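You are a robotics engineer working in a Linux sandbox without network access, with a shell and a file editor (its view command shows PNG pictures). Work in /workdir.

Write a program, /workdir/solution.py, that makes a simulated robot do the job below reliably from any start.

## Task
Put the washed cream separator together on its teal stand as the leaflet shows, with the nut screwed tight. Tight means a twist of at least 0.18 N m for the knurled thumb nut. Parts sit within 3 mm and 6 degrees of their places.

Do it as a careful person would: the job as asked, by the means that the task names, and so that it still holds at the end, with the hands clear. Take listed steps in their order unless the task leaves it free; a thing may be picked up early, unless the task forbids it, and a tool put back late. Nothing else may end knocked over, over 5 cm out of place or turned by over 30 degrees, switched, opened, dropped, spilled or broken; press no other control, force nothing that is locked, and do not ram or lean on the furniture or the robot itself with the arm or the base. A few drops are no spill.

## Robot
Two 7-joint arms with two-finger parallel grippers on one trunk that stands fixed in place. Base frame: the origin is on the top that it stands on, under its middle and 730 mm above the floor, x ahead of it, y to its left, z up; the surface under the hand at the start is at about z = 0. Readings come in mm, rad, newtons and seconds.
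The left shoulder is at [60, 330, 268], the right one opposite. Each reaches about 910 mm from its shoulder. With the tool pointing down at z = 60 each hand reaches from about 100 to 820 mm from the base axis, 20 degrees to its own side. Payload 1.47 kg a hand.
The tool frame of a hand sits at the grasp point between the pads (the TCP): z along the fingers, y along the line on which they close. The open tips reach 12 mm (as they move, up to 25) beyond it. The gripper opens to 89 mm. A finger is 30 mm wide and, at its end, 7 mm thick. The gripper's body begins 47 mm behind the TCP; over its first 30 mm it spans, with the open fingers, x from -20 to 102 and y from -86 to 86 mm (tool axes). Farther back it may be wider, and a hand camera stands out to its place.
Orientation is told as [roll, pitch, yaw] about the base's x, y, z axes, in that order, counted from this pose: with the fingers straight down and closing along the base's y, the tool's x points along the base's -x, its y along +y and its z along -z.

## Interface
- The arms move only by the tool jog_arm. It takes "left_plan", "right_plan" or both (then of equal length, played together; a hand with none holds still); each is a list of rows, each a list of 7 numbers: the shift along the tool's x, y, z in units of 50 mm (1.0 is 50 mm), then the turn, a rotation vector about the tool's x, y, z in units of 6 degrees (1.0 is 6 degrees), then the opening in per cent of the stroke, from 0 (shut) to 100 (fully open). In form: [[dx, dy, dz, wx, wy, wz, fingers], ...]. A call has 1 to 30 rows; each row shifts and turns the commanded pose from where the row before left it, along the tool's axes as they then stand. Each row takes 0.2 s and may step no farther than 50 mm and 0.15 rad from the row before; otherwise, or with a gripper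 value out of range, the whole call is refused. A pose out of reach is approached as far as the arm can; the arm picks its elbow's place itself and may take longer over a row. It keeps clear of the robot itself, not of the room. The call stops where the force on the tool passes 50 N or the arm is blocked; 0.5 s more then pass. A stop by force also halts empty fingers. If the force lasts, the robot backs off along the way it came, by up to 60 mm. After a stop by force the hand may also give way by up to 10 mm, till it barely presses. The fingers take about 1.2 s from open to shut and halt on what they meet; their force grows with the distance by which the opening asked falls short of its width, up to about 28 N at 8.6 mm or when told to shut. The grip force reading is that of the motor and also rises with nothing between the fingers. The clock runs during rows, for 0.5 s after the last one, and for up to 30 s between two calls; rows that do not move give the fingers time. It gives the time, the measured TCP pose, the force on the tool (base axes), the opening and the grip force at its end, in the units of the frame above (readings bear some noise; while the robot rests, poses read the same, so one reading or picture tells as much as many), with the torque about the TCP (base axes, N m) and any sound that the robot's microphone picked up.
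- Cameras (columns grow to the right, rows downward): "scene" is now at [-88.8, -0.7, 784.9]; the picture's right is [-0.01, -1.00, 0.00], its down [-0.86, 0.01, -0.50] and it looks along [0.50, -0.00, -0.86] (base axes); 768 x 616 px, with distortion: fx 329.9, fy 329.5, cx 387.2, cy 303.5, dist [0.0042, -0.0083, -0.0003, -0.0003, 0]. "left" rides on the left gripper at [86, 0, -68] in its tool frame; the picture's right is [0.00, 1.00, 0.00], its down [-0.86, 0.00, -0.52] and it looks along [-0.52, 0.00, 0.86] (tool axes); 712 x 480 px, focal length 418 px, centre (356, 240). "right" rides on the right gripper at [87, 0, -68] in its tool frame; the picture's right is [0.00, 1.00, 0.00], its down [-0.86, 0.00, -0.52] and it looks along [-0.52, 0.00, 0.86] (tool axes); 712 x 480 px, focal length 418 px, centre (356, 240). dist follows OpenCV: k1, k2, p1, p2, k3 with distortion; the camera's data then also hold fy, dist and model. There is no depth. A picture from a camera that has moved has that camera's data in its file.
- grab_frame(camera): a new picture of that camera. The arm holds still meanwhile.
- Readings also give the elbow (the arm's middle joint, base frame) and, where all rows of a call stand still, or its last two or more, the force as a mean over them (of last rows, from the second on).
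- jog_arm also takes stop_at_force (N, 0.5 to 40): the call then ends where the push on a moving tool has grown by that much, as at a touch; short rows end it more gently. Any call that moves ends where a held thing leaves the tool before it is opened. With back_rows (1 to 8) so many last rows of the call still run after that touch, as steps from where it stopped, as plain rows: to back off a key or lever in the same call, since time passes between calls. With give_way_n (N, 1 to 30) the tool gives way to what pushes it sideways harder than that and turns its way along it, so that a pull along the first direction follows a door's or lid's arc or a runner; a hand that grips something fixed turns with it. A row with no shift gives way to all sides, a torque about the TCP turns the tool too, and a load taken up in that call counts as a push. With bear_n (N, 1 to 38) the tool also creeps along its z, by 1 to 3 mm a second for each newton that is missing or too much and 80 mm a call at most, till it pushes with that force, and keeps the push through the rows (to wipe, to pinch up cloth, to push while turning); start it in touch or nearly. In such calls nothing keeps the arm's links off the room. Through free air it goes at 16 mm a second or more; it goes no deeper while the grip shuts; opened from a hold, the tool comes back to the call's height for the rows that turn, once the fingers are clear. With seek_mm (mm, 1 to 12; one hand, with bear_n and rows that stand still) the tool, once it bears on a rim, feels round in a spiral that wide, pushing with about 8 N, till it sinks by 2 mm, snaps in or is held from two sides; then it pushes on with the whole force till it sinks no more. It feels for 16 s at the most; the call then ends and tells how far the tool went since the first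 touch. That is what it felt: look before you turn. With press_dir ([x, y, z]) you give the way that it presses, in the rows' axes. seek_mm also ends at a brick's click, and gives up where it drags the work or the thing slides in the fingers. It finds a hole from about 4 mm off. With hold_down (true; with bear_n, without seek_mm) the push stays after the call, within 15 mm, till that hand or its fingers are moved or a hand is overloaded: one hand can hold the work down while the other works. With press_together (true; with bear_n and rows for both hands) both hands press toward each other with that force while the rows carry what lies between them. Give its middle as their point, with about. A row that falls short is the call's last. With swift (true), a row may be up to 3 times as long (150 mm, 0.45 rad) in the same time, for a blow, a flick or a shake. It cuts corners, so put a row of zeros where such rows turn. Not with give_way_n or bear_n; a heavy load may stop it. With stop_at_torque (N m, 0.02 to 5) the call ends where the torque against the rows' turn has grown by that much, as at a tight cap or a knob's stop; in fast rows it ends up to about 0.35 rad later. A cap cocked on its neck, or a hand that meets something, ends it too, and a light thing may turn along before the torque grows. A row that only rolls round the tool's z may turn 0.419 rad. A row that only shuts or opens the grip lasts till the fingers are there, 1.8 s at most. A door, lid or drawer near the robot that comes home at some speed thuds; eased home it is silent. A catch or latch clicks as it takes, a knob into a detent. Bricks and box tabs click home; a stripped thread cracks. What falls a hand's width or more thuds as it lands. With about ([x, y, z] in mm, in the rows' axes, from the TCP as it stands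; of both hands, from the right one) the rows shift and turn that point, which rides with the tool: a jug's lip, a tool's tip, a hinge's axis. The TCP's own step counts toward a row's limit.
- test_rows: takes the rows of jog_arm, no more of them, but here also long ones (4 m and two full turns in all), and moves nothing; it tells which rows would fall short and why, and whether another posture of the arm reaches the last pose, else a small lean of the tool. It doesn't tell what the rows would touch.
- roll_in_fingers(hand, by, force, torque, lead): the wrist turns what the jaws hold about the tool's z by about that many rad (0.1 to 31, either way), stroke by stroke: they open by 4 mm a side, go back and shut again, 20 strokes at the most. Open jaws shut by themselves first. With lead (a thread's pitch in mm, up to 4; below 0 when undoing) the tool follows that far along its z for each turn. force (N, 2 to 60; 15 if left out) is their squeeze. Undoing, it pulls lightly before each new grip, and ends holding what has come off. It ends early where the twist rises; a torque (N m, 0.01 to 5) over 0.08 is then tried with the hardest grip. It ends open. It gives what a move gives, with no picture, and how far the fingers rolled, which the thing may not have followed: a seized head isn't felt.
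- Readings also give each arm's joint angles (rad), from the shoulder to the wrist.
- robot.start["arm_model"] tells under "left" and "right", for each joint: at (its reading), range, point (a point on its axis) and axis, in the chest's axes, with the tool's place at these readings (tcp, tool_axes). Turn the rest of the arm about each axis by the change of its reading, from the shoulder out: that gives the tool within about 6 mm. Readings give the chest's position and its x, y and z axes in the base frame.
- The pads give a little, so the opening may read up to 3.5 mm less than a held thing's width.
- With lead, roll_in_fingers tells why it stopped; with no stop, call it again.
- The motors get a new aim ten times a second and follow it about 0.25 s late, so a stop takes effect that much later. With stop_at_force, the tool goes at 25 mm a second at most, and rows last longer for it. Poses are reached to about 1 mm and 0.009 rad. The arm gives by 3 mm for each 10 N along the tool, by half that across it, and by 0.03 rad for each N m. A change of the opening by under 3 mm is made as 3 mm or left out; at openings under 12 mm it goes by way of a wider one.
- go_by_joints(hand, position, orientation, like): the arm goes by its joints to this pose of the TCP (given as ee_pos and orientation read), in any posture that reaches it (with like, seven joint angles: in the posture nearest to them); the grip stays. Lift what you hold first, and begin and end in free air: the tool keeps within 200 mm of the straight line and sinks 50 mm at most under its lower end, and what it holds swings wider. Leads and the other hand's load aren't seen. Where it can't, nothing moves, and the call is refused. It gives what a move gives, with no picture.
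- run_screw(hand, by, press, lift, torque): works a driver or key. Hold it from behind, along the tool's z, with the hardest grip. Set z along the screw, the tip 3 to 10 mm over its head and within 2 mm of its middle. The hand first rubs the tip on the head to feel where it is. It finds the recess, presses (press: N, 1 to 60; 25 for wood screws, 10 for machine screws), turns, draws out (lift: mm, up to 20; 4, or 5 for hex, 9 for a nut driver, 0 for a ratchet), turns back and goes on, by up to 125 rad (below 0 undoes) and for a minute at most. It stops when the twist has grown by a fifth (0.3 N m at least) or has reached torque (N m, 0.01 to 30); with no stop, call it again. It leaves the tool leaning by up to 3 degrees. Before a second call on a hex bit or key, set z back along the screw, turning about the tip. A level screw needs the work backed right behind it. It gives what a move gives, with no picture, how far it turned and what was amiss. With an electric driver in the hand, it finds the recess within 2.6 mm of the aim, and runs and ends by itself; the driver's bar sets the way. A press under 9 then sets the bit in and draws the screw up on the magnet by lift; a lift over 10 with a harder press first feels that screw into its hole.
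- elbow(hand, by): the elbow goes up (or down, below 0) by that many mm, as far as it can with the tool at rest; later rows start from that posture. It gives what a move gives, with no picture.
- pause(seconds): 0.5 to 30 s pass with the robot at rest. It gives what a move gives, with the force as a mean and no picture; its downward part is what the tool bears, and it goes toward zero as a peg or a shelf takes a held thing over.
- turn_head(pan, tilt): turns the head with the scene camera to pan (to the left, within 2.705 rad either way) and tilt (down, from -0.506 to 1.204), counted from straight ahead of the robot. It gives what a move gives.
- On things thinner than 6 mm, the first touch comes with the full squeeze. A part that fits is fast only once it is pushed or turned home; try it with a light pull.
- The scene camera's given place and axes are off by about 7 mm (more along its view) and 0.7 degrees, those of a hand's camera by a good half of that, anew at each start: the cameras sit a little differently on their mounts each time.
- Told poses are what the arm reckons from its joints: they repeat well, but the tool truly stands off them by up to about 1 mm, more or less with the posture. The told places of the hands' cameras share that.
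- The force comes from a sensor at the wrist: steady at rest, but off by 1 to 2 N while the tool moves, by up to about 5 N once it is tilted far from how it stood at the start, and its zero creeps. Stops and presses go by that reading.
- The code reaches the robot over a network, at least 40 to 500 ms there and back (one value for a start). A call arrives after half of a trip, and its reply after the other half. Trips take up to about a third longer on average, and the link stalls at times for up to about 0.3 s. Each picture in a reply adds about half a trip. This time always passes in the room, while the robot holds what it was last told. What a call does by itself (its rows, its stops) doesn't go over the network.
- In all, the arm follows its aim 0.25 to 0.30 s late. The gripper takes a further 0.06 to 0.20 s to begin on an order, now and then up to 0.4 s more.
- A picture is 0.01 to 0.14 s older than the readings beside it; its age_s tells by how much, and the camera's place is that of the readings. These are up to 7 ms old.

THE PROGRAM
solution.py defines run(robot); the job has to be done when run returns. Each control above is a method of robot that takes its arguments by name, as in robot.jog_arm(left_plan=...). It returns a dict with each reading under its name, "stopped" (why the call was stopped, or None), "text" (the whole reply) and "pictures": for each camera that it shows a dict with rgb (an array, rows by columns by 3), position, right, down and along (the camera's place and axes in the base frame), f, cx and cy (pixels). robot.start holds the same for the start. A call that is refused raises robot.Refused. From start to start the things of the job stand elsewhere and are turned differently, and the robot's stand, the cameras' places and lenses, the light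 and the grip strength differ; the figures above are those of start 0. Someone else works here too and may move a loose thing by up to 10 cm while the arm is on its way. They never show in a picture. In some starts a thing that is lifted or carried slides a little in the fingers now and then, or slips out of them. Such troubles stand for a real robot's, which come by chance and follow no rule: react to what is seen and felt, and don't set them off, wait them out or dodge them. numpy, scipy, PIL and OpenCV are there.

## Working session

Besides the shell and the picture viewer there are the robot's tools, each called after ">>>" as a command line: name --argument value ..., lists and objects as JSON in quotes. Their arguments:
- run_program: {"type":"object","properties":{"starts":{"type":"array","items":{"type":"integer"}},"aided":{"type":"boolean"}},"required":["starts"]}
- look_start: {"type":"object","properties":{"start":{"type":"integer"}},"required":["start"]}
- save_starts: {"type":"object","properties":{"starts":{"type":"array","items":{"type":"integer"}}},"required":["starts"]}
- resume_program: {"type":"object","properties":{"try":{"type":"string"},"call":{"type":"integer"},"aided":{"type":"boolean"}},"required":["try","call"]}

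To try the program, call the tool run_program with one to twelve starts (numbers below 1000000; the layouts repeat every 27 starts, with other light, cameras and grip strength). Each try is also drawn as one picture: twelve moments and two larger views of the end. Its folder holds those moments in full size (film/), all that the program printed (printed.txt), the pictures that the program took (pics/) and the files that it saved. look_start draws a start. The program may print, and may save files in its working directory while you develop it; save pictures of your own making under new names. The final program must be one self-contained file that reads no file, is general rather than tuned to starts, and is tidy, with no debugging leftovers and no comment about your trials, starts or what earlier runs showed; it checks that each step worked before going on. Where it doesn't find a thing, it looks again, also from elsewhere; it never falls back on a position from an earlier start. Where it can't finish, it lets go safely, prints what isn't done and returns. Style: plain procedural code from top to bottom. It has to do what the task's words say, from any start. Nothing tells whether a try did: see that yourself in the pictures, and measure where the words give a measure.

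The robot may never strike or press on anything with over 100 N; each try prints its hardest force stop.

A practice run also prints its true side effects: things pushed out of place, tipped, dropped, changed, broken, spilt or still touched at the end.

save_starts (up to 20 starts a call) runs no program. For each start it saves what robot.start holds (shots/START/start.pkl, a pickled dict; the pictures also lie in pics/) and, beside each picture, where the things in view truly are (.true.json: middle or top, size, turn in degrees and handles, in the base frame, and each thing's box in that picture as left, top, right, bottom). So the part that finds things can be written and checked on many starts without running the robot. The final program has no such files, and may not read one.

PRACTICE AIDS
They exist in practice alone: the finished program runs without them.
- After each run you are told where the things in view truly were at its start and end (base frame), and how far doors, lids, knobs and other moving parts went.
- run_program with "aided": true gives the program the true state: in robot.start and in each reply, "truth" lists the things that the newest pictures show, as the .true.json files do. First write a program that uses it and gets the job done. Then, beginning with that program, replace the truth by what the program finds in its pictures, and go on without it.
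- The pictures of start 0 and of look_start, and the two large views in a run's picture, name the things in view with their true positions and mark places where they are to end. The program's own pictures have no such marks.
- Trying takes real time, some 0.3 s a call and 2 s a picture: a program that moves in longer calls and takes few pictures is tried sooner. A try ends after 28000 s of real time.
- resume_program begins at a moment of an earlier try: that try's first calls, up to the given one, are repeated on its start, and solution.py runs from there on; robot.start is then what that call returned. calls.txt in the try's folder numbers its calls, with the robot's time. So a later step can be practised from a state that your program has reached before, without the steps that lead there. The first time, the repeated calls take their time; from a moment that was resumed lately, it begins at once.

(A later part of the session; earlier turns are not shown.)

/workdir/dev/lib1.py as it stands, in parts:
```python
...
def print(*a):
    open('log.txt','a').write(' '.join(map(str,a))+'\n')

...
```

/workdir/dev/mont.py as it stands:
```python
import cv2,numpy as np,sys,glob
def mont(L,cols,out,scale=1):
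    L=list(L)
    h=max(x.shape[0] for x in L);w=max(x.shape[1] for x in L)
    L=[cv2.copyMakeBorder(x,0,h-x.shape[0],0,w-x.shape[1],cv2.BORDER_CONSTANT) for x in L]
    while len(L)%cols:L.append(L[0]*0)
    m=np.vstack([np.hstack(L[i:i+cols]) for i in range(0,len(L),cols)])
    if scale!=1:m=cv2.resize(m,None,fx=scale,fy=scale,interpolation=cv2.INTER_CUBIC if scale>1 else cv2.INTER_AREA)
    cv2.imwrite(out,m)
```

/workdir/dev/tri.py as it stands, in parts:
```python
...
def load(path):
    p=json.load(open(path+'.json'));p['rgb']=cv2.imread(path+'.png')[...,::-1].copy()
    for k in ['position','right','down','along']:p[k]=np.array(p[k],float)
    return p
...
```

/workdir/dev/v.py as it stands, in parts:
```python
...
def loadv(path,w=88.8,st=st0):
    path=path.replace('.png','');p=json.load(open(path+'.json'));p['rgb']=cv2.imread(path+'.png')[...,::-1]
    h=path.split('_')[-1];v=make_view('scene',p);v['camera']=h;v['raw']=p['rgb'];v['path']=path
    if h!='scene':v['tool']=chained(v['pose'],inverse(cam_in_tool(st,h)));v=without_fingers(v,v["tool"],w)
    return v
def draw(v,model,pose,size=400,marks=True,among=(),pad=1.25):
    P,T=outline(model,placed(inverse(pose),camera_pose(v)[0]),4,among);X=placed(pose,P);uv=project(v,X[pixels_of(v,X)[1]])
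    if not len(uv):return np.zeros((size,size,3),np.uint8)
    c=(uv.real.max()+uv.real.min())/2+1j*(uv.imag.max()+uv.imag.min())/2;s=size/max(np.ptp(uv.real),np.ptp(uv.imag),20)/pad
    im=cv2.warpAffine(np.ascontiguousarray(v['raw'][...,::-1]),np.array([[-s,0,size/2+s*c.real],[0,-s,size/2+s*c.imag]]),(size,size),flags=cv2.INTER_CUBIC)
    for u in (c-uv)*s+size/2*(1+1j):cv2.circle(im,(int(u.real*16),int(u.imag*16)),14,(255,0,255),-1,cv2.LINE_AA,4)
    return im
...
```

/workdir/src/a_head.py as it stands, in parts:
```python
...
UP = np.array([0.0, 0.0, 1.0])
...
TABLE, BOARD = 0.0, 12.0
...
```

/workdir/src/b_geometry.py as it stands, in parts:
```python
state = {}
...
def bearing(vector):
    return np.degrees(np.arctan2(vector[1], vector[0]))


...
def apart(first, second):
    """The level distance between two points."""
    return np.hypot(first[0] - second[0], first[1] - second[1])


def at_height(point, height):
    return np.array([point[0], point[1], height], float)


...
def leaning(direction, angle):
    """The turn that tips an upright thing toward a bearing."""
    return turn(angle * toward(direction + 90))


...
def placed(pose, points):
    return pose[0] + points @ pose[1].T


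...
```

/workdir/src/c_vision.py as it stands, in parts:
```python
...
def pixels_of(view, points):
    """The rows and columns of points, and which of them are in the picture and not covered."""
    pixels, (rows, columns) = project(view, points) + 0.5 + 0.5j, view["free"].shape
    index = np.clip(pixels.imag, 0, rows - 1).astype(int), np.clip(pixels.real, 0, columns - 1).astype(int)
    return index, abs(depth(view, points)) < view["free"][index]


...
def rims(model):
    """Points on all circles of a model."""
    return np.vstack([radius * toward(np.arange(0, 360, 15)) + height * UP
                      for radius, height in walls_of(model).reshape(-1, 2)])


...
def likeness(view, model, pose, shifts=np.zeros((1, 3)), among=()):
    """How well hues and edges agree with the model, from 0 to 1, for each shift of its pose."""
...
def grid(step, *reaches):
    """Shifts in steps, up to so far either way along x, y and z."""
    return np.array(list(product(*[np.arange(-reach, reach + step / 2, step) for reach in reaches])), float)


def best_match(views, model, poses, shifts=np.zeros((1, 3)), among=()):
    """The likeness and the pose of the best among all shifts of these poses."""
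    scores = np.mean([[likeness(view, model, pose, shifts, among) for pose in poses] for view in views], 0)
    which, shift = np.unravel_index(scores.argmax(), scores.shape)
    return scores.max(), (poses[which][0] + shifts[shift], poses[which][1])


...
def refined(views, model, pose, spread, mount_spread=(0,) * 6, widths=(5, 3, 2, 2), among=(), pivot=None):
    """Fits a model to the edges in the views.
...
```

>>> run_program --starts '[90,91,92,93,94,95,96,97,98,100,101,107]' --aided true

```text
start 90: the program ran to its end; ended at 626 s after 307 calls; force stops 0; side effects: none; picture: runs/049_start90/film.png
truly, at the start (base frame, mm): separator stand middle [444.0, -75.0, 96.0], turned 136.0 degrees; rubber bowl seal middle [656.0, -72.0, 28.0], turned 136.0 degrees; milk distributor middle [719.0, -133.0, 35.0], turned 136.0 degrees; cone disc middle [782.0, -194.0, 36.0], turned 136.0 degrees; cone disc middle [846.0, -256.0, 36.0], turned 136.0 degrees; cone disc middle [583.0, -147.0, 36.0], turned 136.0 degrees; cone disc middle [646.0, -208.0, 36.0], turned 136.0 degrees; cone disc middle [709.0, -270.0, 36.0], turned 136.0 degrees; cone disc middle [510.0, -222.0, 36.0], turned 136.0 degrees; cone disc middle [573.0, -284.0, 36.0], turned 136.0 degrees; cone disc middle [636.0, -345.0, 36.0], turned 136.0 degrees; brass parting disc middle [699.0, -406.0, 44.0], turned 136.0 degrees; bowl hood middle [772.0, -331.0, 45.0], turned 136.0 degrees; skim milk pan middle [273.0, 14.0, 41.0], turned -44.0 degrees; cream pan middle [387.0, 113.0, 30.0], turned -24.0 degrees; float chamber middle [269.0, 304.0, 32.0], turned 136.0 degrees
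truly, at the end (base frame, mm): separator stand middle [444.0, -75.0, 96.0], turned 136.0 degrees; rubber bowl seal middle [444.0, -75.0, 102.0], turned -161.0 degrees; milk distributor middle [444.0, -74.0, 126.0], turned 136.0 degrees; cone disc middle [443.0, -75.0, 115.0], turned 138.0 degrees; cone disc middle [444.0, -75.0, 132.0], turned 137.0 degrees; cone disc middle [444.0, -75.0, 118.0], turned 136.0 degrees; cone disc middle [443.0, -75.0, 126.0], turned 137.0 degrees; cone disc middle [443.0, -75.0, 120.0], turned 135.0 degrees; cone disc middle [444.0, -75.0, 129.0], turned 137.0 degrees; cone disc middle [443.0, -75.0, 123.0], turned 138.0 degrees; cone disc middle [444.0, -74.0, 135.0], turned 138.0 degrees; brass parting disc middle [443.0, -74.0, 146.0], turned 136.0 degrees; bowl hood middle [763.0, -256.0, 41.0], turned -146.0 degrees; skim milk pan middle [273.0, 14.0, 41.0], turned -44.0 degrees; cream pan middle [387.0, 113.0, 30.0], turned -24.0 degrees; float chamber middle [269.0, 304.0, 32.0], turned 136.0 degrees
Trying again: the hood is not in the fingers.
Stopped: the hood was not found. Not done: hood, nut, skim pan, cream pan, float chamber, float, tank, tap.

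start 91: the program ran to its end; ended at 1092 s after 509 calls; force stops 0; side effects: none; picture: runs/049_start91/film.png
truly, at the start (base frame, mm): separator stand middle [428.0, -51.0, 96.0], turned 135.0 degrees; rubber bowl seal middle [640.0, -50.0, 28.0], turned 135.0 degrees; milk distributor middle [702.0, -112.0, 35.0], turned 135.0 degrees; cone disc middle [765.0, -173.0, 36.0], turned 135.0 degrees; cone disc middle [828.0, -235.0, 36.0], turned 135.0 degrees; cone disc middle [566.0, -125.0, 36.0], turned 135.0 degrees; cone disc middle [629.0, -186.0, 36.0], turned 135.0 degrees; cone disc middle [691.0, -248.0, 36.0], turned 135.0 degrees; cone disc middle [492.0, -199.0, 36.0], turned 135.0 degrees; cone disc middle [555.0, -261.0, 36.0], turned 135.0 degrees; cone disc middle [618.0, -323.0, 36.0], turned 135.0 degrees; brass parting disc middle [680.0, -385.0, 44.0], turned 135.0 degrees; bowl hood middle [754.0, -310.0, 45.0], turned 135.0 degrees; skim milk pan middle [257.0, 39.0, 41.0], turned -45.0 degrees; cream pan middle [372.0, 137.0, 30.0], turned -25.0 degrees; float chamber middle [255.0, 329.0, 32.0], turned 135.0 degrees
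truly, at the end (base frame, mm): separator stand middle [428.0, -51.0, 96.0], turned 135.0 degrees; skim milk pan middle [458.0, -57.0, 125.0], turned -11.0 degrees; cream pan middle [415.0, -25.0, 166.0], turned 115.0 degrees; float chamber middle [428.0, -52.0, 198.0], turned 136.0 degrees; milk tank middle [428.0, -51.0, 253.0], turned 134.0 degrees; tank stopper middle [418.0, -41.0, 268.0], turned 134.0 degrees; separator leaflet middle [458.0, -548.0, 133.0], turned 133.0 degrees
Trying again: the hood is not in the fingers.
The separator is together and the nut is tight.

start 92: the program ran to its end; ended at 1096 s after 478 calls; force stops 0; side effects: none; picture: runs/049_start92/film.png
truly, at the start (base frame, mm): separator stand middle [456.0, -80.0, 96.0], turned 135.0 degrees; rubber bowl seal middle [669.0, -81.0, 28.0], turned 135.0 degrees; milk distributor middle [730.0, -144.0, 35.0], turned 135.0 degrees; cone disc middle [792.0, -206.0, 36.0], turned 135.0 degrees; cone disc middle [854.0, -269.0, 36.0], turned 135.0 degrees; cone disc middle [594.0, -155.0, 36.0], turned 135.0 degrees; cone disc middle [656.0, -217.0, 36.0], turned 135.0 degrees; cone disc middle [718.0, -280.0, 36.0], turned 135.0 degrees; cone disc middle [519.0, -229.0, 36.0], turned 135.0 degrees; cone disc middle [581.0, -291.0, 36.0], turned 135.0 degrees; cone disc middle [643.0, -354.0, 36.0], turned 135.0 degrees; brass parting disc middle [705.0, -416.0, 44.0], turned 135.0 degrees; bowl hood middle [780.0, -342.0, 45.0], turned 135.0 degrees; skim milk pan middle [287.0, 13.0, 41.0], turned -45.0 degrees; cream pan middle [403.0, 109.0, 30.0], turned -25.0 degrees; float chamber middle [289.0, 303.0, 32.0], turned 135.0 degrees
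truly, at the end (base frame, mm): separator stand middle [456.0, -80.0, 96.0], turned 135.0 degrees; skim milk pan middle [486.0, -85.0, 125.0], turned -10.0 degrees; cream pan middle [444.0, -53.0, 166.0], turned 114.0 degrees; float chamber middle [457.0, -80.0, 198.0], turned 135.0 degrees; milk tank middle [457.0, -80.0, 253.0], turned 135.0 degrees; tank stopper middle [447.0, -70.0, 268.0], turned 135.0 degrees; separator leaflet middle [385.0, -508.0, 133.0], turned 152.0 degrees
The separator is together and the nut is tight.

start 93: the program ran to its end; ended at 1017 s after 481 calls; force stops 0; side effects: none; picture: runs/049_start93/film.png
truly, at the start (base frame, mm): separator stand middle [452.0, -91.0, 96.0], turned 135.0 degrees; rubber bowl seal middle [664.0, -93.0, 28.0], turned 135.0 degrees; milk distributor middle [726.0, -155.0, 35.0], turned 135.0 degrees; cone disc middle [787.0, -218.0, 36.0], turned 135.0 degrees; cone disc middle [849.0, -281.0, 36.0], turned 135.0 degrees; cone disc middle [589.0, -166.0, 36.0], turned 135.0 degrees; cone disc middle [651.0, -229.0, 36.0], turned 135.0 degrees; cone disc middle [713.0, -292.0, 36.0], turned 135.0 degrees; cone disc middle [514.0, -240.0, 36.0], turned 135.0 degrees; cone disc middle [576.0, -303.0, 36.0], turned 135.0 degrees; cone disc middle [638.0, -365.0, 36.0], turned 135.0 degrees; brass parting disc middle [700.0, -428.0, 44.0], turned 135.0 degrees; bowl hood middle [774.0, -354.0, 45.0], turned 135.0 degrees; skim milk pan middle [283.0, 2.0, 41.0], turned -45.0 degrees; cream pan middle [399.0, 98.0, 30.0], turned -25.0 degrees; float chamber middle [285.0, 292.0, 32.0], turned 135.0 degrees
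truly, at the end (base frame, mm): separator stand middle [452.0, -91.0, 96.0], turned 135.0 degrees; skim milk pan middle [482.0, -96.0, 125.0], turned -10.0 degrees; cream pan middle [440.0, -64.0, 166.0], turned 114.0 degrees; float chamber middle [452.0, -91.0, 198.0], turned 135.0 degrees; milk tank middle [452.0, -91.0, 253.0], turned 133.0 degrees; tank stopper middle [443.0, -81.0, 268.0], turned 134.0 degrees; separator leaflet middle [369.0, -503.0, 133.0], turned 145.0 degrees
The separator is together and the nut is tight.

start 94: the program ran to its end; ended at 1028 s after 503 calls; force stops 0; side effects: none; picture: runs/049_start94/film.png
truly, at the start (base frame, mm): separator stand middle [425.0, -69.0, 96.0], turned 133.0 degrees; rubber bowl seal middle [637.0, -78.0, 28.0], turned 133.0 degrees; milk distributor middle [696.0, -142.0, 35.0], turned 133.0 degrees; cone disc middle [756.0, -207.0, 36.0], turned 133.0 degrees; cone disc middle [815.0, -272.0, 36.0], turned 133.0 degrees; cone disc middle [560.0, -149.0, 36.0], turned 133.0 degrees; cone disc middle [619.0, -213.0, 36.0], turned 133.0 degrees; cone disc middle [679.0, -278.0, 36.0], turned 133.0 degrees; cone disc middle [482.0, -220.0, 36.0], turned 133.0 degrees; cone disc middle [542.0, -285.0, 36.0], turned 133.0 degrees; cone disc middle [601.0, -349.0, 36.0], turned 133.0 degrees; brass parting disc middle [661.0, -414.0, 44.0], turned 133.0 degrees; bowl hood middle [738.0, -343.0, 45.0], turned 133.0 degrees; skim milk pan middle [259.0, 30.0, 41.0], turned -47.0 degrees; cream pan middle [379.0, 122.0, 30.0], turned -27.0 degrees; float chamber middle [272.0, 320.0, 32.0], turned 133.0 degrees
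truly, at the end (base frame, mm): separator stand middle [425.0, -69.0, 96.0], turned 133.0 degrees; skim milk pan middle [455.0, -76.0, 125.0], turned -13.0 degrees; cream pan middle [414.0, -42.0, 166.0], turned 113.0 degrees; float chamber middle [425.0, -69.0, 198.0], turned 133.0 degrees; milk tank middle [426.0, -69.0, 253.0], turned 133.0 degrees; tank stopper middle [416.0, -58.0, 268.0], turned 131.0 degrees; separator leaflet middle [418.0, -514.0, 133.0], turned 125.0 degrees
Trying again: the skim pan is not in the fingers.
The separator is together and the nut is tight.

start 95: the program ran to its end; ended at 1038 s after 476 calls; force stops 0; side effects: none; picture: runs/049_start95/film.png
truly, at the start (base frame, mm): separator stand middle [459.0, -94.0, 96.0], turned 136.0 degrees; rubber bowl seal middle [671.0, -92.0, 28.0], turned 136.0 degrees; milk distributor middle [734.0, -153.0, 35.0], turned 136.0 degrees; cone disc middle [797.0, -214.0, 36.0], turned 136.0 degrees; cone disc middle [860.0, -276.0, 36.0], turned 136.0 degrees; cone disc middle [598.0, -167.0, 36.0], turned 136.0 degrees; cone disc middle [661.0, -228.0, 36.0], turned 136.0 degrees; cone disc middle [724.0, -290.0, 36.0], turned 136.0 degrees; cone disc middle [524.0, -242.0, 36.0], turned 136.0 degrees; cone disc middle [588.0, -303.0, 36.0], turned 136.0 degrees; cone disc middle [651.0, -365.0, 36.0], turned 136.0 degrees; brass parting disc middle [714.0, -426.0, 44.0], turned 136.0 degrees; bowl hood middle [787.0, -351.0, 45.0], turned 136.0 degrees; skim milk pan middle [288.0, -5.0, 41.0], turned -44.0 degrees; cream pan middle [402.0, 94.0, 30.0], turned -24.0 degrees; float chamber middle [284.0, 285.0, 32.0], turned 136.0 degrees
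truly, at the end (base frame, mm): separator stand middle [459.0, -95.0, 96.0], turned 136.0 degrees; skim milk pan middle [489.0, -100.0, 125.0], turned -9.0 degrees; cream pan middle [446.0, -68.0, 166.0], turned 116.0 degrees; float chamber middle [459.0, -95.0, 198.0], turned 138.0 degrees; milk tank middle [459.0, -94.0, 253.0], turned 135.0 degrees; tank stopper middle [449.0, -84.0, 268.0], turned 133.0 degrees; separator leaflet middle [454.0, -489.0, 133.0], turned 141.0 degrees
The separator is together and the nut is tight.

start 96: the program ran to its end; ended at 934 s after 476 calls; force stops 0; side effects: none; picture: runs/049_start96/film.png
truly, at the start (base frame, mm): separator stand middle [466.0, -107.0, 96.0], turned 136.0 degrees; rubber bowl seal middle [678.0, -102.0, 28.0], turned 136.0 degrees; milk distributor middle [742.0, -163.0, 35.0], turned 136.0 degrees; cone disc middle [805.0, -224.0, 36.0], turned 136.0 degrees; cone disc middle [869.0, -285.0, 36.0], turned 136.0 degrees; cone disc middle [605.0, -178.0, 36.0], turned 136.0 degrees; cone disc middle [669.0, -239.0, 36.0], turned 136.0 degrees; cone disc middle [732.0, -300.0, 36.0], turned 136.0 degrees; cone disc middle [533.0, -254.0, 36.0], turned 136.0 degrees; cone disc middle [596.0, -315.0, 36.0], turned 136.0 degrees; cone disc middle [660.0, -376.0, 36.0], turned 136.0 degrees; brass parting disc middle [723.0, -437.0, 44.0], turned 136.0 degrees; bowl hood middle [796.0, -361.0, 45.0], turned 136.0 degrees; skim milk pan middle [294.0, -19.0, 41.0], turned -44.0 degrees; cream pan middle [408.0, 81.0, 30.0], turned -24.0 degrees; float chamber middle [288.0, 271.0, 32.0], turned 136.0 degrees
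truly, at the end (base frame, mm): separator stand middle [466.0, -107.0, 96.0], turned 136.0 degrees; skim milk pan middle [496.0, -112.0, 125.0], turned -9.0 degrees; cream pan middle [454.0, -80.0, 166.0], turned 116.0 degrees; float chamber middle [467.0, -107.0, 198.0], turned 136.0 degrees; milk tank middle [467.0, -107.0, 253.0], turned 136.0 degrees; tank stopper middle [457.0, -98.0, 268.0], turned 139.0 degrees; separator leaflet middle [476.0, -508.0, 133.0], turned 144.0 degrees
The separator is together and the nut is tight.

start 97: the program ran to its end; ended at 556 s after 287 calls; force stops 0; side effects: none; picture: runs/049_start97/film.png
truly, at the start (base frame, mm): separator stand middle [457.0, -101.0, 96.0], turned 134.0 degrees; rubber bowl seal middle [669.0, -106.0, 28.0], turned 134.0 degrees; milk distributor middle [730.0, -170.0, 35.0], turned 134.0 degrees; cone disc middle [791.0, -233.0, 36.0], turned 134.0 degrees; cone disc middle [851.0, -297.0, 36.0], turned 134.0 degrees; cone disc middle [593.0, -179.0, 36.0], turned 134.0 degrees; cone disc middle [654.0, -242.0, 36.0], turned 134.0 degrees; cone disc middle [715.0, -306.0, 36.0], turned 134.0 degrees; cone disc middle [517.0, -251.0, 36.0], turned 134.0 degrees; cone disc middle [578.0, -315.0, 36.0], turned 134.0 degrees; cone disc middle [639.0, -378.0, 36.0], turned 134.0 degrees; brass parting disc middle [699.0, -442.0, 44.0], turned 134.0 degrees; bowl hood middle [775.0, -370.0, 45.0], turned 134.0 degrees; skim milk pan middle [290.0, -5.0, 41.0], turned -46.0 degrees; cream pan middle [408.0, 89.0, 30.0], turned -26.0 degrees; float chamber middle [297.0, 285.0, 32.0], turned 134.0 degrees
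truly, at the end (base frame, mm): separator stand middle [457.0, -101.0, 96.0], turned 134.0 degrees; rubber bowl seal middle [457.0, -101.0, 102.0], turned -162.0 degrees; milk distributor middle [457.0, -101.0, 126.0], turned 134.0 degrees; cone disc middle [458.0, -101.0, 120.0], turned 136.0 degrees; cone disc middle [456.0, -100.0, 135.0], turned 133.0 degrees; cone disc middle [458.0, -101.0, 115.0], turned 122.0 degrees; cone disc middle [458.0, -101.0, 117.0], turned 135.0 degrees; cone disc middle [456.0, -101.0, 123.0], turned 135.0 degrees; cone disc middle [457.0, -101.0, 126.0], turned 135.0 degrees; cone disc middle [457.0, -101.0, 129.0], turned 133.0 degrees; cone disc middle [457.0, -101.0, 132.0], turned 133.0 degrees; brass parting disc middle [560.0, -254.0, 29.0], turned 172.0 degrees; bowl hood middle [775.0, -370.0, 45.0], turned 134.0 degrees; skim milk pan middle [290.0, -5.0, 41.0], turned -46.0 degrees; cream pan middle [408.0, 89.0, 30.0], turned -26.0 degrees; float chamber middle [297.0, 285.0, 32.0], turned 134.0 degrees
Trying again: the parting disc is not in the fingers.
Stopped: the parting disc was not found. Not done: parting disc, hood, nut, skim pan, cream pan, float chamber, float, tank, tap.

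start 98: the program ran to its end; ended at 1106 s after 482 calls; force stops 0; side effects: none; picture: runs/049_start98/film.png
truly, at the start (base frame, mm): separator stand middle [464.0, -94.0, 96.0], turned 136.0 degrees; rubber bowl seal middle [676.0, -90.0, 28.0], turned 136.0 degrees; milk distributor middle [740.0, -150.0, 35.0], turned 136.0 degrees; cone disc middle [803.0, -211.0, 36.0], turned 136.0 degrees; cone disc middle [867.0, -272.0, 36.0], turned 136.0 degrees; cone disc middle [604.0, -165.0, 36.0], turned 136.0 degrees; cone disc middle [667.0, -226.0, 36.0], turned 136.0 degrees; cone disc middle [731.0, -287.0, 36.0], turned 136.0 degrees; cone disc middle [531.0, -241.0, 36.0], turned 136.0 degrees; cone disc middle [595.0, -302.0, 36.0], turned 136.0 degrees; cone disc middle [658.0, -363.0, 36.0], turned 136.0 degrees; brass parting disc middle [722.0, -424.0, 44.0], turned 136.0 degrees; bowl hood middle [794.0, -348.0, 45.0], turned 136.0 degrees; skim milk pan middle [292.0, -6.0, 41.0], turned -44.0 degrees; cream pan middle [406.0, 93.0, 30.0], turned -24.0 degrees; float chamber middle [286.0, 284.0, 32.0], turned 136.0 degrees
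truly, at the end (base frame, mm): separator stand middle [464.0, -94.0, 96.0], turned 136.0 degrees; skim milk pan middle [494.0, -100.0, 125.0], turned -11.0 degrees; cream pan middle [452.0, -66.0, 166.0], turned 115.0 degrees; float chamber middle [464.0, -94.0, 198.0], turned 136.0 degrees; milk tank middle [465.0, -94.0, 253.0], turned 137.0 degrees; tank stopper middle [455.0, -84.0, 268.0], turned 136.0 degrees; separator leaflet middle [359.0, -496.0, 133.0], turned 122.0 degrees
The separator is together and the nut is tight.

start 100: the program ran to its end; ended at 952 s after 477 calls; force stops 0; side effects: none; picture: runs/049_start100/film.png
truly, at the start (base frame, mm): separator stand middle [429.0, -73.0, 96.0], turned 135.0 degrees; rubber bowl seal middle [641.0, -71.0, 28.0], turned 135.0 degrees; milk distributor middle [704.0, -133.0, 35.0], turned 135.0 degrees; cone disc middle [766.0, -195.0, 36.0], turned 135.0 degrees; cone disc middle [829.0, -257.0, 36.0], turned 135.0 degrees; cone disc middle [567.0, -146.0, 36.0], turned 135.0 degrees; cone disc middle [630.0, -208.0, 36.0], turned 135.0 degrees; cone disc middle [692.0, -270.0, 36.0], turned 135.0 degrees; cone disc middle [493.0, -221.0, 36.0], turned 135.0 degrees; cone disc middle [556.0, -282.0, 36.0], turned 135.0 degrees; cone disc middle [619.0, -344.0, 36.0], turned 135.0 degrees; brass parting disc middle [681.0, -406.0, 44.0], turned 135.0 degrees; bowl hood middle [755.0, -331.0, 45.0], turned 135.0 degrees; skim milk pan middle [259.0, 18.0, 41.0], turned -45.0 degrees; cream pan middle [374.0, 116.0, 30.0], turned -25.0 degrees; float chamber middle [256.0, 308.0, 32.0], turned 135.0 degrees
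truly, at the end (base frame, mm): separator stand middle [429.0, -73.0, 96.0], turned 135.0 degrees; skim milk pan middle [459.0, -78.0, 125.0], turned -10.0 degrees; cream pan middle [417.0, -45.0, 166.0], turned 115.0 degrees; float chamber middle [430.0, -73.0, 198.0], turned 136.0 degrees; milk tank middle [429.0, -72.0, 253.0], turned 135.0 degrees; tank stopper middle [420.0, -62.0, 268.0], turned 135.0 degrees; separator leaflet middle [448.0, -508.0, 133.0], turned 146.0 degrees
The separator is together and the nut is tight.

start 101: the program ran to its end; ended at 1014 s after 478 calls; force stops 0; side effects: none; picture: runs/049_start101/film.png
truly, at the start (base frame, mm): separator stand middle [432.0, -80.0, 96.0], turned 137.0 degrees; rubber bowl seal middle [644.0, -73.0, 28.0], turned 137.0 degrees; milk distributor middle [709.0, -133.0, 35.0], turned 137.0 degrees; cone disc middle [773.0, -193.0, 36.0], turned 137.0 degrees; cone disc middle [837.0, -253.0, 36.0], turned 137.0 degrees; cone disc middle [573.0, -150.0, 36.0], turned 137.0 degrees; cone disc middle [637.0, -210.0, 36.0], turned 137.0 degrees; cone disc middle [701.0, -270.0, 36.0], turned 137.0 degrees; cone disc middle [501.0, -226.0, 36.0], turned 137.0 degrees; cone disc middle [565.0, -286.0, 36.0], turned 137.0 degrees; cone disc middle [630.0, -346.0, 36.0], turned 137.0 degrees; brass parting disc middle [694.0, -406.0, 44.0], turned 137.0 degrees; bowl hood middle [766.0, -330.0, 45.0], turned 137.0 degrees; skim milk pan middle [260.0, 6.0, 41.0], turned -43.0 degrees; cream pan middle [372.0, 107.0, 30.0], turned -23.0 degrees; float chamber middle [250.0, 296.0, 32.0], turned 137.0 degrees
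truly, at the end (base frame, mm): separator stand middle [432.0, -80.0, 96.0], turned 137.0 degrees; skim milk pan middle [462.0, -85.0, 125.0], turned -9.0 degrees; cream pan middle [420.0, -53.0, 166.0], turned 116.0 degrees; float chamber middle [433.0, -81.0, 198.0], turned 137.0 degrees; milk tank middle [433.0, -81.0, 253.0], turned 138.0 degrees; tank stopper middle [423.0, -71.0, 268.0], turned 135.0 degrees; separator leaflet middle [401.0, -529.0, 133.0], turned 134.0 degrees
The separator is together and the nut is tight.

start 107: the program ran to its end; ended at 1002 s after 481 calls; force stops 0; side effects: none; picture: runs/049_start107/film.png
truly, at the start (base frame, mm): separator stand middle [434.0, -61.0, 96.0], turned 134.0 degrees; rubber bowl seal middle [646.0, -66.0, 28.0], turned 134.0 degrees; milk distributor middle [707.0, -130.0, 35.0], turned 134.0 degrees; cone disc middle [768.0, -193.0, 36.0], turned 134.0 degrees; cone disc middle [829.0, -257.0, 36.0], turned 134.0 degrees; cone disc middle [570.0, -139.0, 36.0], turned 134.0 degrees; cone disc middle [631.0, -202.0, 36.0], turned 134.0 degrees; cone disc middle [692.0, -266.0, 36.0], turned 134.0 degrees; cone disc middle [494.0, -211.0, 36.0], turned 134.0 degrees; cone disc middle [555.0, -275.0, 36.0], turned 134.0 degrees; cone disc middle [616.0, -339.0, 36.0], turned 134.0 degrees; brass parting disc middle [677.0, -402.0, 44.0], turned 134.0 degrees; bowl hood middle [753.0, -330.0, 45.0], turned 134.0 degrees; skim milk pan middle [267.0, 34.0, 41.0], turned -46.0 degrees; cream pan middle [385.0, 129.0, 30.0], turned -26.0 degrees; float chamber middle [273.0, 324.0, 32.0], turned 134.0 degrees
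truly, at the end (base frame, mm): separator stand middle [434.0, -61.0, 96.0], turned 134.0 degrees; skim milk pan middle [465.0, -67.0, 125.0], turned -11.0 degrees; cream pan middle [424.0, -34.0, 166.0], turned 113.0 degrees; float chamber middle [437.0, -61.0, 198.0], turned 134.0 degrees; milk tank middle [435.0, -62.0, 253.0], turned 134.0 degrees; tank stopper middle [426.0, -52.0, 268.0], turned 134.0 degrees; separator leaflet middle [341.0, -498.0, 76.0], turned 111.0 degrees
The separator is together and the nut is tight.
```

```bash
cd /workdir; W=330 python dev/sum.py 049 '!|END|tap' | sed 's/ T\[[^]]*\] z\[12,179\] t0 y[0-9]*//g; s/bear_n seek_mm the \(right\|left\) tool went since the first touch/seek/g' | grep -v 'tank 200.*!nostand t[0-9.]* I<[^>]*> [0-9.]* ok$'
```

```text
>> 049_start100
  444 tap 209: v0.71 h<13.5 0.4 106.6 t0.9 0.76 t327.6 I<-0.7 -0.8 0.1 t6.3 y-0.6> 0.76 !BAD -0.61 stand_tap_up I<0.6 0.2 0.0 t2.0 y1.7> 0.67 ok 1.74
  477 END left 0 clock 951.50 wall 2258 cpu 89:
>> 049_start101
  262 hood 91: v0.70 h<-11.2 -0.0 75.2 t10.5 0.65 t189.9 !277[jog_ <432.1 -79.4 179.0 t10.3 y-179.9> seek: [-0.2, -0.1, ] t179.0 I<1.0 -0.8 0.0 t0.0 y0.0> 0.71 T[433,-81,136] z[103,168] t0 y143 ok
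  445 tap 209: v0.71 h<13.6 -0.2 106.2 t1.2 0.73 t327.5 I<-1.4 1.1 0.1 t7.2 y-1.8> 0.75 !BAD -1.76 stand_tap_up I<0.5 1.3 0.0 t2.2 y0.1> 0.62 ok 0.12
  478 END left 0 clock 1014.10 wall 2724 cpu 88:
>> 049_start107
  61 distributor 91: v0.73 h<-2.7 -0.4 50.3 t4.5 0.67 t217.3 !76[jog_ <434.1 -61.4 153.4 t4.4 y-159.9> seek: [-0.1, -0.3, -] t153.3 I<1.2 0.4 0.0 t0.0 y0.0> 0.66 T[435,-61,126] z[103,149] t0 y133 ok
  446 tap 209: v0.71 h<12.8 0.7 107.2 t0.4 0.74 t343.9 !461[jog_ <426.8 -53.5 327.8 t0.1 y132.6> seek: [-1.8, -1.7, -0.] t327.9 I<-1.9 0.1 0.1 t6.6 y0.9> 0.75 !BAD 0.88 stand_tap_up I<-0.3 -0.2 0.0 t0.2 y1.1> 0.73 ok 
  481 END left 0 clock 1002.30 wall 2540 cpu 91:
>> 049_start90
  60 distributor 91: v0.77 h<-3.9 -0.8 50.9 t7.0 0.67 t181.0 !75[jog_ <440.6 -74.5 154.2 t7.2 y-160.0> seek: [-1.6, 0.2, -0] t154.4 I<-0.1 0.5 0.0 t0.0 y0.0> 0.70 T[444,-75,126] z[103,150] t1 y136 ok
  264 hood 91: v0.72 !273[jog_ <768.7 -329.7 280.4 t11.7 y180.0> heard: thud stopped in row 4 (right hand): the held thing left the tool] !277[put_back] v2 v5 v2 I!None 0.11 T[763,-256,41] z[-11,93] t115 y-146 !304[put_back]
  307 END left 8 clock 625.50 wall 971 cpu 164:
>> 049_start91
  60 distributor 91: v0.77 h<-2.4 0.2 51.0 t5.0 0.71 t169.1 !75[jog_ <425.9 -51.3 154.1 t4.7 y-160.2> seek: [-0.5, 1.1, -0] t153.9 t153.8 I<0.0 0.9 0.0 t0.0 y0.0> 0.68 T[427,-51,126] z[103,149] t0 y140 ok
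  264 hood 91: v0.73 !273[put_back] v3 v0.72 h<-0.4 0.3 76.7 t0.3 0.74 t179.4 I<0.8 0.4 0.0 t0.0 y0.0> 0.65 T[428,-51,135] z[103,168] t0 y134 ok
  374 cream pan 136: v0.74 h<-0.1 -47.3 48.1 t0.4 0.47 t196.5 I<-0.4 0.2 0.0 t0.0 y5.5> 0.72 T[413,-26,166] z[148,184] t0 y120 !BAD 5.50 t196.6 !405[reseat] I<-0.3 -0.2 0.0 t0.0 y0.0> 0.74 T[415,-24,166] z[148,184] t0 y115 ok 0.00
  476 tap 209: v0.75 h<13.2 0.7 107.1 t0.5 0.70 t328.3 I<-0.8 0.1 0.1 t7.2 y-0.8> 0.68 !BAD -0.76 stand_tap_up I<1.2 0.1 0.0 t0.5 y-0.4> 0.64 ok -0.44
  509 END left 0 clock 1092.20 wall 2591 cpu 117:
>> 049_start92
  121 disc 101.50: v0.73 h<-0.7 -0.2 14.0 t0.6 0.84 t151.3 !136[jog_ <457.1 -80.1 133.6 t0.8 y-170.0> seek: [-0.6, -0.8, -] I<-0.9 0.1 0.0 t0.0 y0.0> 0.70 T[456,-80,121] z[114,128] t0 y136 ok
  445 tap 209: v0.69 h<12.7 -0.2 106.8 t0.5 0.79 t327.3 I<-1.1 -0.4 0.1 t6.2 y0.1> 0.75 !BAD 0.08 stand_tap_up I<0.2 -0.2 0.0 t1.4 y-0.8> 0.72 ok -0.79
  478 END left 0 clock 1096.20 wall 2687 cpu 90:
>> 049_start93
  64 distributor 91: v0.75 h<-4.4 -0.3 50.5 t6.9 0.72 t166.1 !79[jog_ <451.3 -90.7 153.3 t6.5 y-170.3> seek: [0.2, 0.1, -0.] t153.5 I<0.9 0.5 0.0 t0.0 y0.0> 0.71 T[452,-91,126] z[103,149] t0 y136 ok
  448 tap 209: v0.73 h<14.2 0.1 106.9 t1.6 0.72 t328.2 I<-0.4 0.9 0.1 t7.5 y-0.9> 0.71 !BAD -0.92 stand_tap_up I<0.6 0.6 0.0 t1.7 y-1.2> 0.69 ok -1.20
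  481 END left 0 clock 1016.90 wall 2269 cpu 91:
>> 049_start94
  106 disc 98.50: v0.78 h<-0.2 -0.1 14.0 t10.9 0.66 t150.9 !121[jog_ <423.7 -69.5 132.0 t10.7 y-169.5> seek: [-0.4, -0.4, ] I<0.8 -0.2 0.0 t0.0 y0.0> 0.69 T[426,-69,118] z[111,125] t0 y139 ok
  335 skim pan 84: v6 v0.71 !350[jog_ <196.8 30.1 267.1 t0.2 y117.6> stopped in row 4 (left hand): the held thing left the tool] !354[put_back] v6 v0.70 h<0.1 -47.5 73.7 t0.4 0.50 t169.0 I<0.5 -0.0 0.0 t0.0 y-0.5> 0.69 T[455,-76,125] z[96,154] t0 y-13 ok -0.50
  470 tap 209: v0.71 h<12.8 -0.0 106.9 t0.5 0.75 t327.6 I<-1.8 0.6 0.1 t6.7 y-0.4> 0.76 !BAD -0.44 stand_tap_up I<-0.6 0.2 0.0 t2.1 y-0.6> 0.76 ok -0.64
  503 END left 0 clock 1027.60 wall 2591 cpu 111:
>> 049_start95
  443 tap 209: v0.70 h<13.0 1.0 106.9 t0.8 0.77 t327.6 I<-0.9 -0.1 0.1 t6.7 y-1.3> 0.74 !BAD -1.32 stand_tap_up I<0.3 0.2 0.0 t1.9 y-1.9> 0.67 ok -1.85
  476 END left 0 clock 1037.40 wall 2349 cpu 89:
>> 049_start96
  443 tap 209: v0.69 h<13.1 0.2 107.0 t1.1 0.74 t327.8 I<-1.2 -0.2 0.1 t6.1 y0.3> 0.71 !BAD 0.31 stand_tap_up I<-0.5 0.1 0.0 t0.8 y1.6> 0.71 ok 1.61
  476 END left 0 clock 933.80 wall 2313 cpu 89:
>> 049_start97
  61 distributor 91: v0.73 h<-3.5 0.2 52.0 t7.3 0.69 t193.4 !76[jog_ <455.3 -101.9 154.7 t7.0 y-170.2> seek: [-0.1, 0.0, -] t154.5 I<1.2 0.4 0.0 t0.0 y0.0> 0.64 T[458,-101,126] z[103,149] t0 y134 ok
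  244 parting disc 119.50: v0.73 !254[go_b <590.3 -185.6 263.0 t0.9 y171.2> heard: thud stopped (right hand): the held thing left the tool] !257[put_back] v3 v6 v3 I!None 0.00 T[560,-254,29] z[-9,68] t117 y172 !284[put_back]
  287 END left 9 clock 556.40 wall 885 cpu 168:
>> 049_start98
  263 hood 91: v0.74 h<-17.3 0.4 73.1 t16.8 0.66 t189.6 !278[jog_ <461.8 -94.4 177.9 t16.7 y179.8> seek: [1.4, -0.5, -1] t179.1 I<0.9 -0.3 0.0 t0.0 y0.0> 0.74 T[465,-94,136] z[103,168] t0 y143 ok
  449 tap 209: v0.66 h<14.0 -0.8 107.0 t1.2 0.66 t328.2 I<-0.6 -0.1 0.1 t6.0 y-0.4> 0.74 !BAD -0.35 stand_tap_up I<0.9 -0.5 0.0 t1.5 y0.3> 0.71 ok 0.28
  482 END left 0 clock 1105.90 wall 2596 cpu 88:
```

```bash
cd /workdir; cp -r src dev/src_bak4; cat dev/v.py | head -40; python - <<'E'
import pickle,glob
s=pickle.load(open(sorted(glob.glob('/workdir/shots/*/start.pkl'))[0],'rb'))
for k,v in s['arm_model']['right'].items():print(k,v)
from PIL import Image
o=Image.new('RGB',(534*3,360*2))
for i,r in enumerate(['046_start85','049_start90','049_start97']):
    L=sorted(glob.glob(f'/workdir/runs/{r}/pics/*right.png'))
    for j,k in enumerate((-12,-11)):o.paste(Image.open(L[k]).resize((534,360)),(534*i,360*j))
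o.save('dev/o.png')
E
```

```text
import numpy as np,cv2,json,glob,pickle,os,sys
sys.path.insert(0,'/workdir/dev')
from mont import mont
MARKS={};HUES={}
for f in sorted(glob.glob('/workdir/src/[a-y]_*.py')):exec(compile(open(f).read(),f,'exec'))
c=pickle.load(open('/workdir/dev/cal005.pkl','rb'))
state['mount']={'scene':np.zeros(6),'left':np.r_[c[:3],np.degrees(c[3:6]/100)],'right':np.r_[c[8:11],np.degrees(c[11:14]/100)]}
st0=pickle.load(open('/workdir/shots/0/start.pkl','rb'))
def cam_in_tool(st,h):
    p=st['pictures'][h];T=(np.array(st[h+'_ee_pos']),Rotation.from_euler('xyz',st[h+'_orientation']).as_matrix()@FINGERS_DOWN)
    return chained(inverse(T),(np.array(p['position']),Rotation.from_matrix([p['right'],p['down'],p['along']]).as_matrix().T))
def loadv(path,w=88.8,st=st0):
    path=path.replace('.png','');p=json.load(open(path+'.json'));p['rgb']=cv2.imread(path+'.png')[...,::-1]
    h=path.split('_')[-1];v=make_view('scene',p);v['camera']=h;v['raw']=p['rgb'];v['path']=path
    if h!='scene':v['tool']=chained(v['pose'],inverse(cam_in_tool(st,h)));v=without_fingers(v,v["tool"],w)
    return v
def draw(v,model,pose,size=400,marks=True,among=(),pad=1.25):
    P,T=outline(model,placed(inverse(pose),camera_pose(v)[0]),4,among);X=placed(pose,P);uv=project(v,X[pixels_of(v,X)[1]])
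    if not len(uv):return np.zeros((size,size,3),np.uint8)
    c=(uv.real.max()+uv.real.min())/2+1j*(uv.imag.max()+uv.imag.min())/2;s=size/max(np.ptp(uv.real),np.ptp(uv.imag),20)/pad
    im=cv2.warpAffine(np.ascontiguousarray(v['raw'][...,::-1]),np.array([[-s,0,size/2+s*c.real],[0,-s,size/2+s*c.imag]]),(size,size),flags=cv2.INTER_CUBIC)
    for u in (c-uv)*s+size/2*(1+1j):cv2.circle(im,(int(u.real*16),int(u.imag*16)),14,(255,0,255),-1,cv2.LINE_AA,4)
    return im
def P3(x,y,z,yaw=0):return np.array([x,y,z],float),turn(yaw*UP)
def ortho(v,pose,o,u,w,ru,rw,s=5):
    a=np.arange(ru[0],ru[1],1/s);b=np.arange(rw[1],rw[0],-1/s)
    X=placed(pose,np.array(o)+a[None,:,None]*np.array(u)+b[:,None,None]*np.array(w));uv=project(v,X)
    im=cv2.remap(np.ascontiguousarray(v['raw'][...,::-1]),np.float32(uv.real),np.float32(uv.imag),cv2.INTER_CUBIC)
    for x in range(int(np.ceil(ru[0]/10))*10,ru[1],10):cv2.line(im,(int((x-ru[0])*s),0),(int((x-ru[0])*s),8),(255,0,255));cv2.putText(im,str(x),(int((x-ru[0])*s)-8,20),0,.4,(255,0,255))
    for y in range(int(np.ceil(rw[0]/10))*10,rw[1],10):cv2.line(im,(0,int((rw[1]-y)*s)),(8,int((rw[1]-y)*s)),(255,0,255));cv2.putText(im,str(y),(10,int((rw[1]-y)*s)+4),0,.4,(255,0,255))
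    return im
def fitprofile(model,items,spread=(3,3,0,0,0,0),widths=(5,4,3,2,2,2),prior=2,among=(),kinds=None):
    # items: list of [views,pose]
    kinds=kinds or [k for k,_ in model];P0={k:np.array(PROFILES[k],float) for k in kinds}
    for w in widths:
        A=[];b=[];seg=[];n=0
        for k in kinds:
            pr=np.array(PROFILES[k],float)+[0,dict(model)[k]];seg+=[(n+i,pr[i],pr[i+1]) for i in range(len(pr)-1)];n+=len(pr)
        for it in items:
            it[1]=refined(it[0],model,it[1],spread,widths=(w,),among=among)
at [1.07233, -0.7456, -0.62046, 2.25601, -0.40614, 1.53275, -2.53719]
range [[-3.05433, 3.05433], [-2.02458, 2.05949], [-3.05433, 3.05433], [-0.05236, 3.15905], [-3.05433, 3.05433], [-1.65806, 3.10669], [-3.05433, 3.05433]]
point [[60.0, -330.0, 0.0], [60.0, -330.0, 0.0], [-35.0, -504.6, 215.3], [6.8, -491.6, 244.3], [307.9, -320.6, 302.5], [307.9, -320.6, 302.5], [370.4, -277.4, 205.6]]
axis [[0.0, 0.0, 1.0], [-0.8783, 0.478, 0.0], [-0.3243, -0.5959, 0.7347], [-0.5104, 0.7641, 0.3945], [0.8219, 0.5684, -0.0376], [-0.5688, 0.8225, -0.0003], [0.0005, -0.0001, -1.0]]
slides [False, False, False, False, False, False, False]
tcp [370.5, -277.4, 55.8]
tool_axes [[-1.0, -0.0006, -0.0005], [-0.0006, 1.0, -0.0001], [0.0005, -0.0001, -1.0]]
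```

View /workdir/dev/o.png

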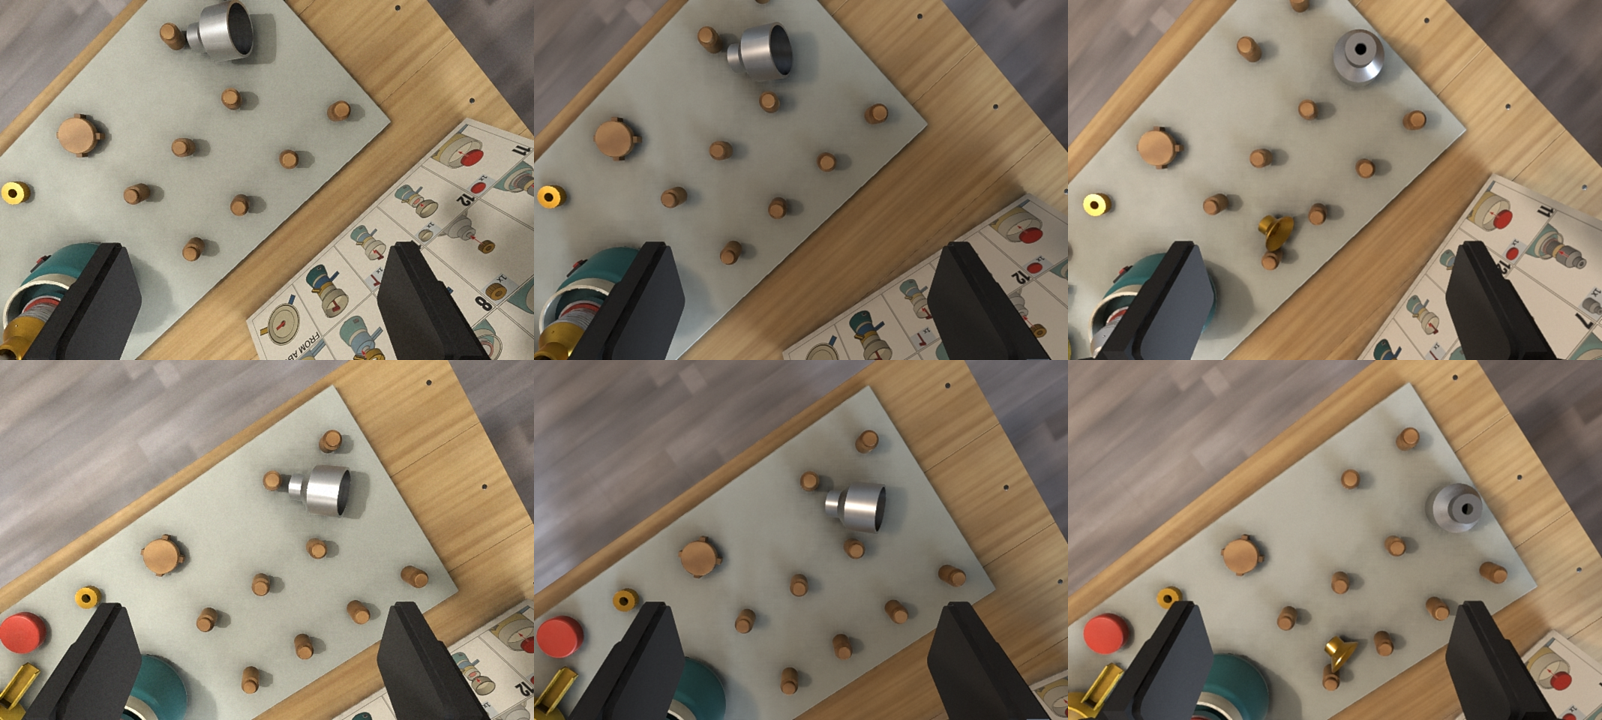

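```bash
cd /workdir; nproc; cat > dev/fall.py <<'E'
exec(open('/workdir/dev/v.py').read())
import time
from scipy.ndimage import gaussian_filter
def runviews(r,by=None,last=None):
    P=pickle.load(open(f'/workdir/runs/{r}/pics.pkl','rb'));L=[f for f in sorted(glob.glob(f'/workdir/runs/{r}/pics/*.png')) if '000_' not in f][-len(P):]
    S=[(p,f) for p,f in zip(P,L) if by is None or p['by']==by][-(last or 0):]
    state['mount']=S[-1][0]['mount'];state['stand']=S[-1][0]['stand'];state['stack']=S[-1][0]['stack']
    return [dict(loadv(f,p['w']),info=p) for p,f in S]
def tipped(model, tilts, step):
    poses = []
    for tilt in tilts:
        for way in np.linspace(0, 360, int(360 * np.sin(np.radians(tilt)) / step) + 1, endpoint=False):
            points = rims(model) @ leaning(way, tilt).T
            poses.append((BOARD * UP - at_height(points.mean(0), points[:, 2].min()), leaning(way, tilt)))
    return poses
def desc(p):return f"{p[0].round(1)} t{np.degrees(np.arccos(p[1][2,2])):.1f} w{bearing(p[1][:,2]):.1f}"
E
cat > /tmp/t.py <<'E'
exec(open('/workdir/dev/fall.py').read())
from multiprocessing import Pool
def job(a):
    r,name,sig=a
    V=runviews(r,'lookout',3);body=[(name,0)];t0=time.time();out=''
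    T=[x for v in V for x in v['info']['truth'] if name.split()[0] in x['name']][0]['centre']
    poses=tipped(body,(15,30,45,70,90,115),15);step=4
    shifts=grid(step,15*step,15*step,0);tiles=at_height(state['stand'][0],0)+grid(30*step,600,600,0)
    for v in V[:2]:
        w={**v,'edges':gaussian_filter(v['edges'],sig)} if sig else v
        near=pixels_of(v,tiles[:,None]+shifts[::30])[1].any(1)
        F=sorted([best_match([w],body,poses,shifts+t) for t in tiles[near]],key=lambda e:-e[0])
        out+=f'\n{r} {sig} n{len(poses)} {time.time()-t0:.0f}s '+' '.join(f"{s:.2f}"+('*'+desc(p).split(']')[1] if apart(placed(p,rims(body)).mean(0),T)<15 else '') for s,p in F[:6])
    return out
with Pool(3) as p:print(*p.map(job,[(r,n,s) for r,n in(('046_start85','hood'),('049_start90','hood'),('049_start97','parting disc')) for s in(0,1.5)]))
E
OMP_NUM_THREADS=1 timeout 570 python /tmp/t.py
```

```text
2

046_start85 0 n106 38s 0.38 0.37 0.35 0.33 0.33 0.32
046_start85 0 n106 83s 0.35* t15.0 w51.4 0.32 0.32 0.32 0.32 0.30* t15.0 w102.9 
046_start85 1.5 n106 36s 0.33 0.31 0.30 0.29 0.27 0.27
046_start85 1.5 n106 76s 0.32* t15.0 w51.4 0.29* t15.0 w51.4 0.28 0.28 0.28 0.28 
049_start90 0 n106 33s 0.39 0.37 0.35 0.34 0.33 0.31* t15.0 w-102.9
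049_start90 0 n106 69s 0.33* t15.0 w102.9 0.32 0.31 0.28 0.27* t30.0 w180.0 0.24 
049_start90 1.5 n106 32s 0.35 0.33 0.32 0.30 0.29 0.26* t15.0 w-102.9
049_start90 1.5 n106 60s 0.31 0.30 0.30* t15.0 w102.9 0.23 0.23* t30.0 w180.0 0.22 
049_start97 0 n106 17s 0.35* t90.0 w57.6 0.25 0.23 0.23 0.23 0.22
049_start97 0 n106 35s 0.29* t70.0 w-109.6 0.27 0.24 0.21 0.20 0.19 
049_start97 1.5 n106 17s 0.31* t90.0 w57.6 0.23 0.21 0.21 0.21 0.20
049_start97 1.5 n106 32s 0.27* t70.0 w-109.6 0.27 0.20 0.19 0.17 0.17
```

```bash
cd /workdir; rm -f dev/o.png; cat > /tmp/t.py <<'E'
exec(open('/workdir/dev/fall.py').read())
I=[]
for r,name in(('046_start85','hood'),('049_start90','hood'),('049_start97','parting disc')):
    V=runviews(r,'lookout',3);body=[(name,0)]
    T=[x for v in V for x in v['info']['truth'] if name.split()[0] in x['name']][0];print(T);T=T['centre']
    poses=tipped(body,(115,),4)
    s,p=best_match(V[:2],body,poses,grid(1.5,15,15,0)+at_height(T,0))
    q=refined(V[:2],body,p,(2,2,2,4,4,0))
    print(r,s,desc(p),desc(q),[likeness(v,body,q)[0].round(2) for v in V])
    I.append(np.vstack([draw(v,body,q,360,pad=1.6) for v in V[:2]]))
cv2.imwrite('dev/o.png',np.hstack(I))
E
OMP_NUM_THREADS=1 timeout 570 python /tmp/t.py
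```

```text
{'name': 'bowl hood', 'centre': [773.0, -235.0, 41.0], 'size': [61.0, 59.0, 65.0], 'yaw': -176.0, 'tilt': 116, 'foot_top_z': [0.0, 82.0]}
046_start85 0.21793250270591058 [ 770.6 -264.1   55.1] t115.0 w96.6 [ 771.2 -265.2   55.3] t115.8 w96.7 [np.float64(0.41), np.float64(0.41), np.float64(0.36)]
{'name': 'bowl hood', 'centre': [763.0, -256.0, 41.0], 'size': [61.0, 59.0, 65.0], 'yaw': -146.0, 'tilt': 115, 'foot_top_z': [-11.0, 93.0]}
049_start90 0.2062326836739215 [ 757.9 -284.6   55.2] t115.0 w101.0 [ 757.4 -284.8   56.9] t113.9 w100.9 [np.float64(0.36), np.float64(0.35), np.float64(0.16)]
{'name': 'brass parting disc', 'centre': [560.0, -254.0, 29.0], 'size': [52.0, 51.0, 29.0], 'yaw': 172.0, 'tilt': 117, 'foot_top_z': [-9.0, 68.0]}
049_start97 0.2810535634466962 [ 554.5 -263.6   35.5] t115.0 w65.9 [ 555.3 -264.    36.3] t116.4 w64.4 [np.float64(0.53), np.float64(0.38), np.float64(0.38)]
```

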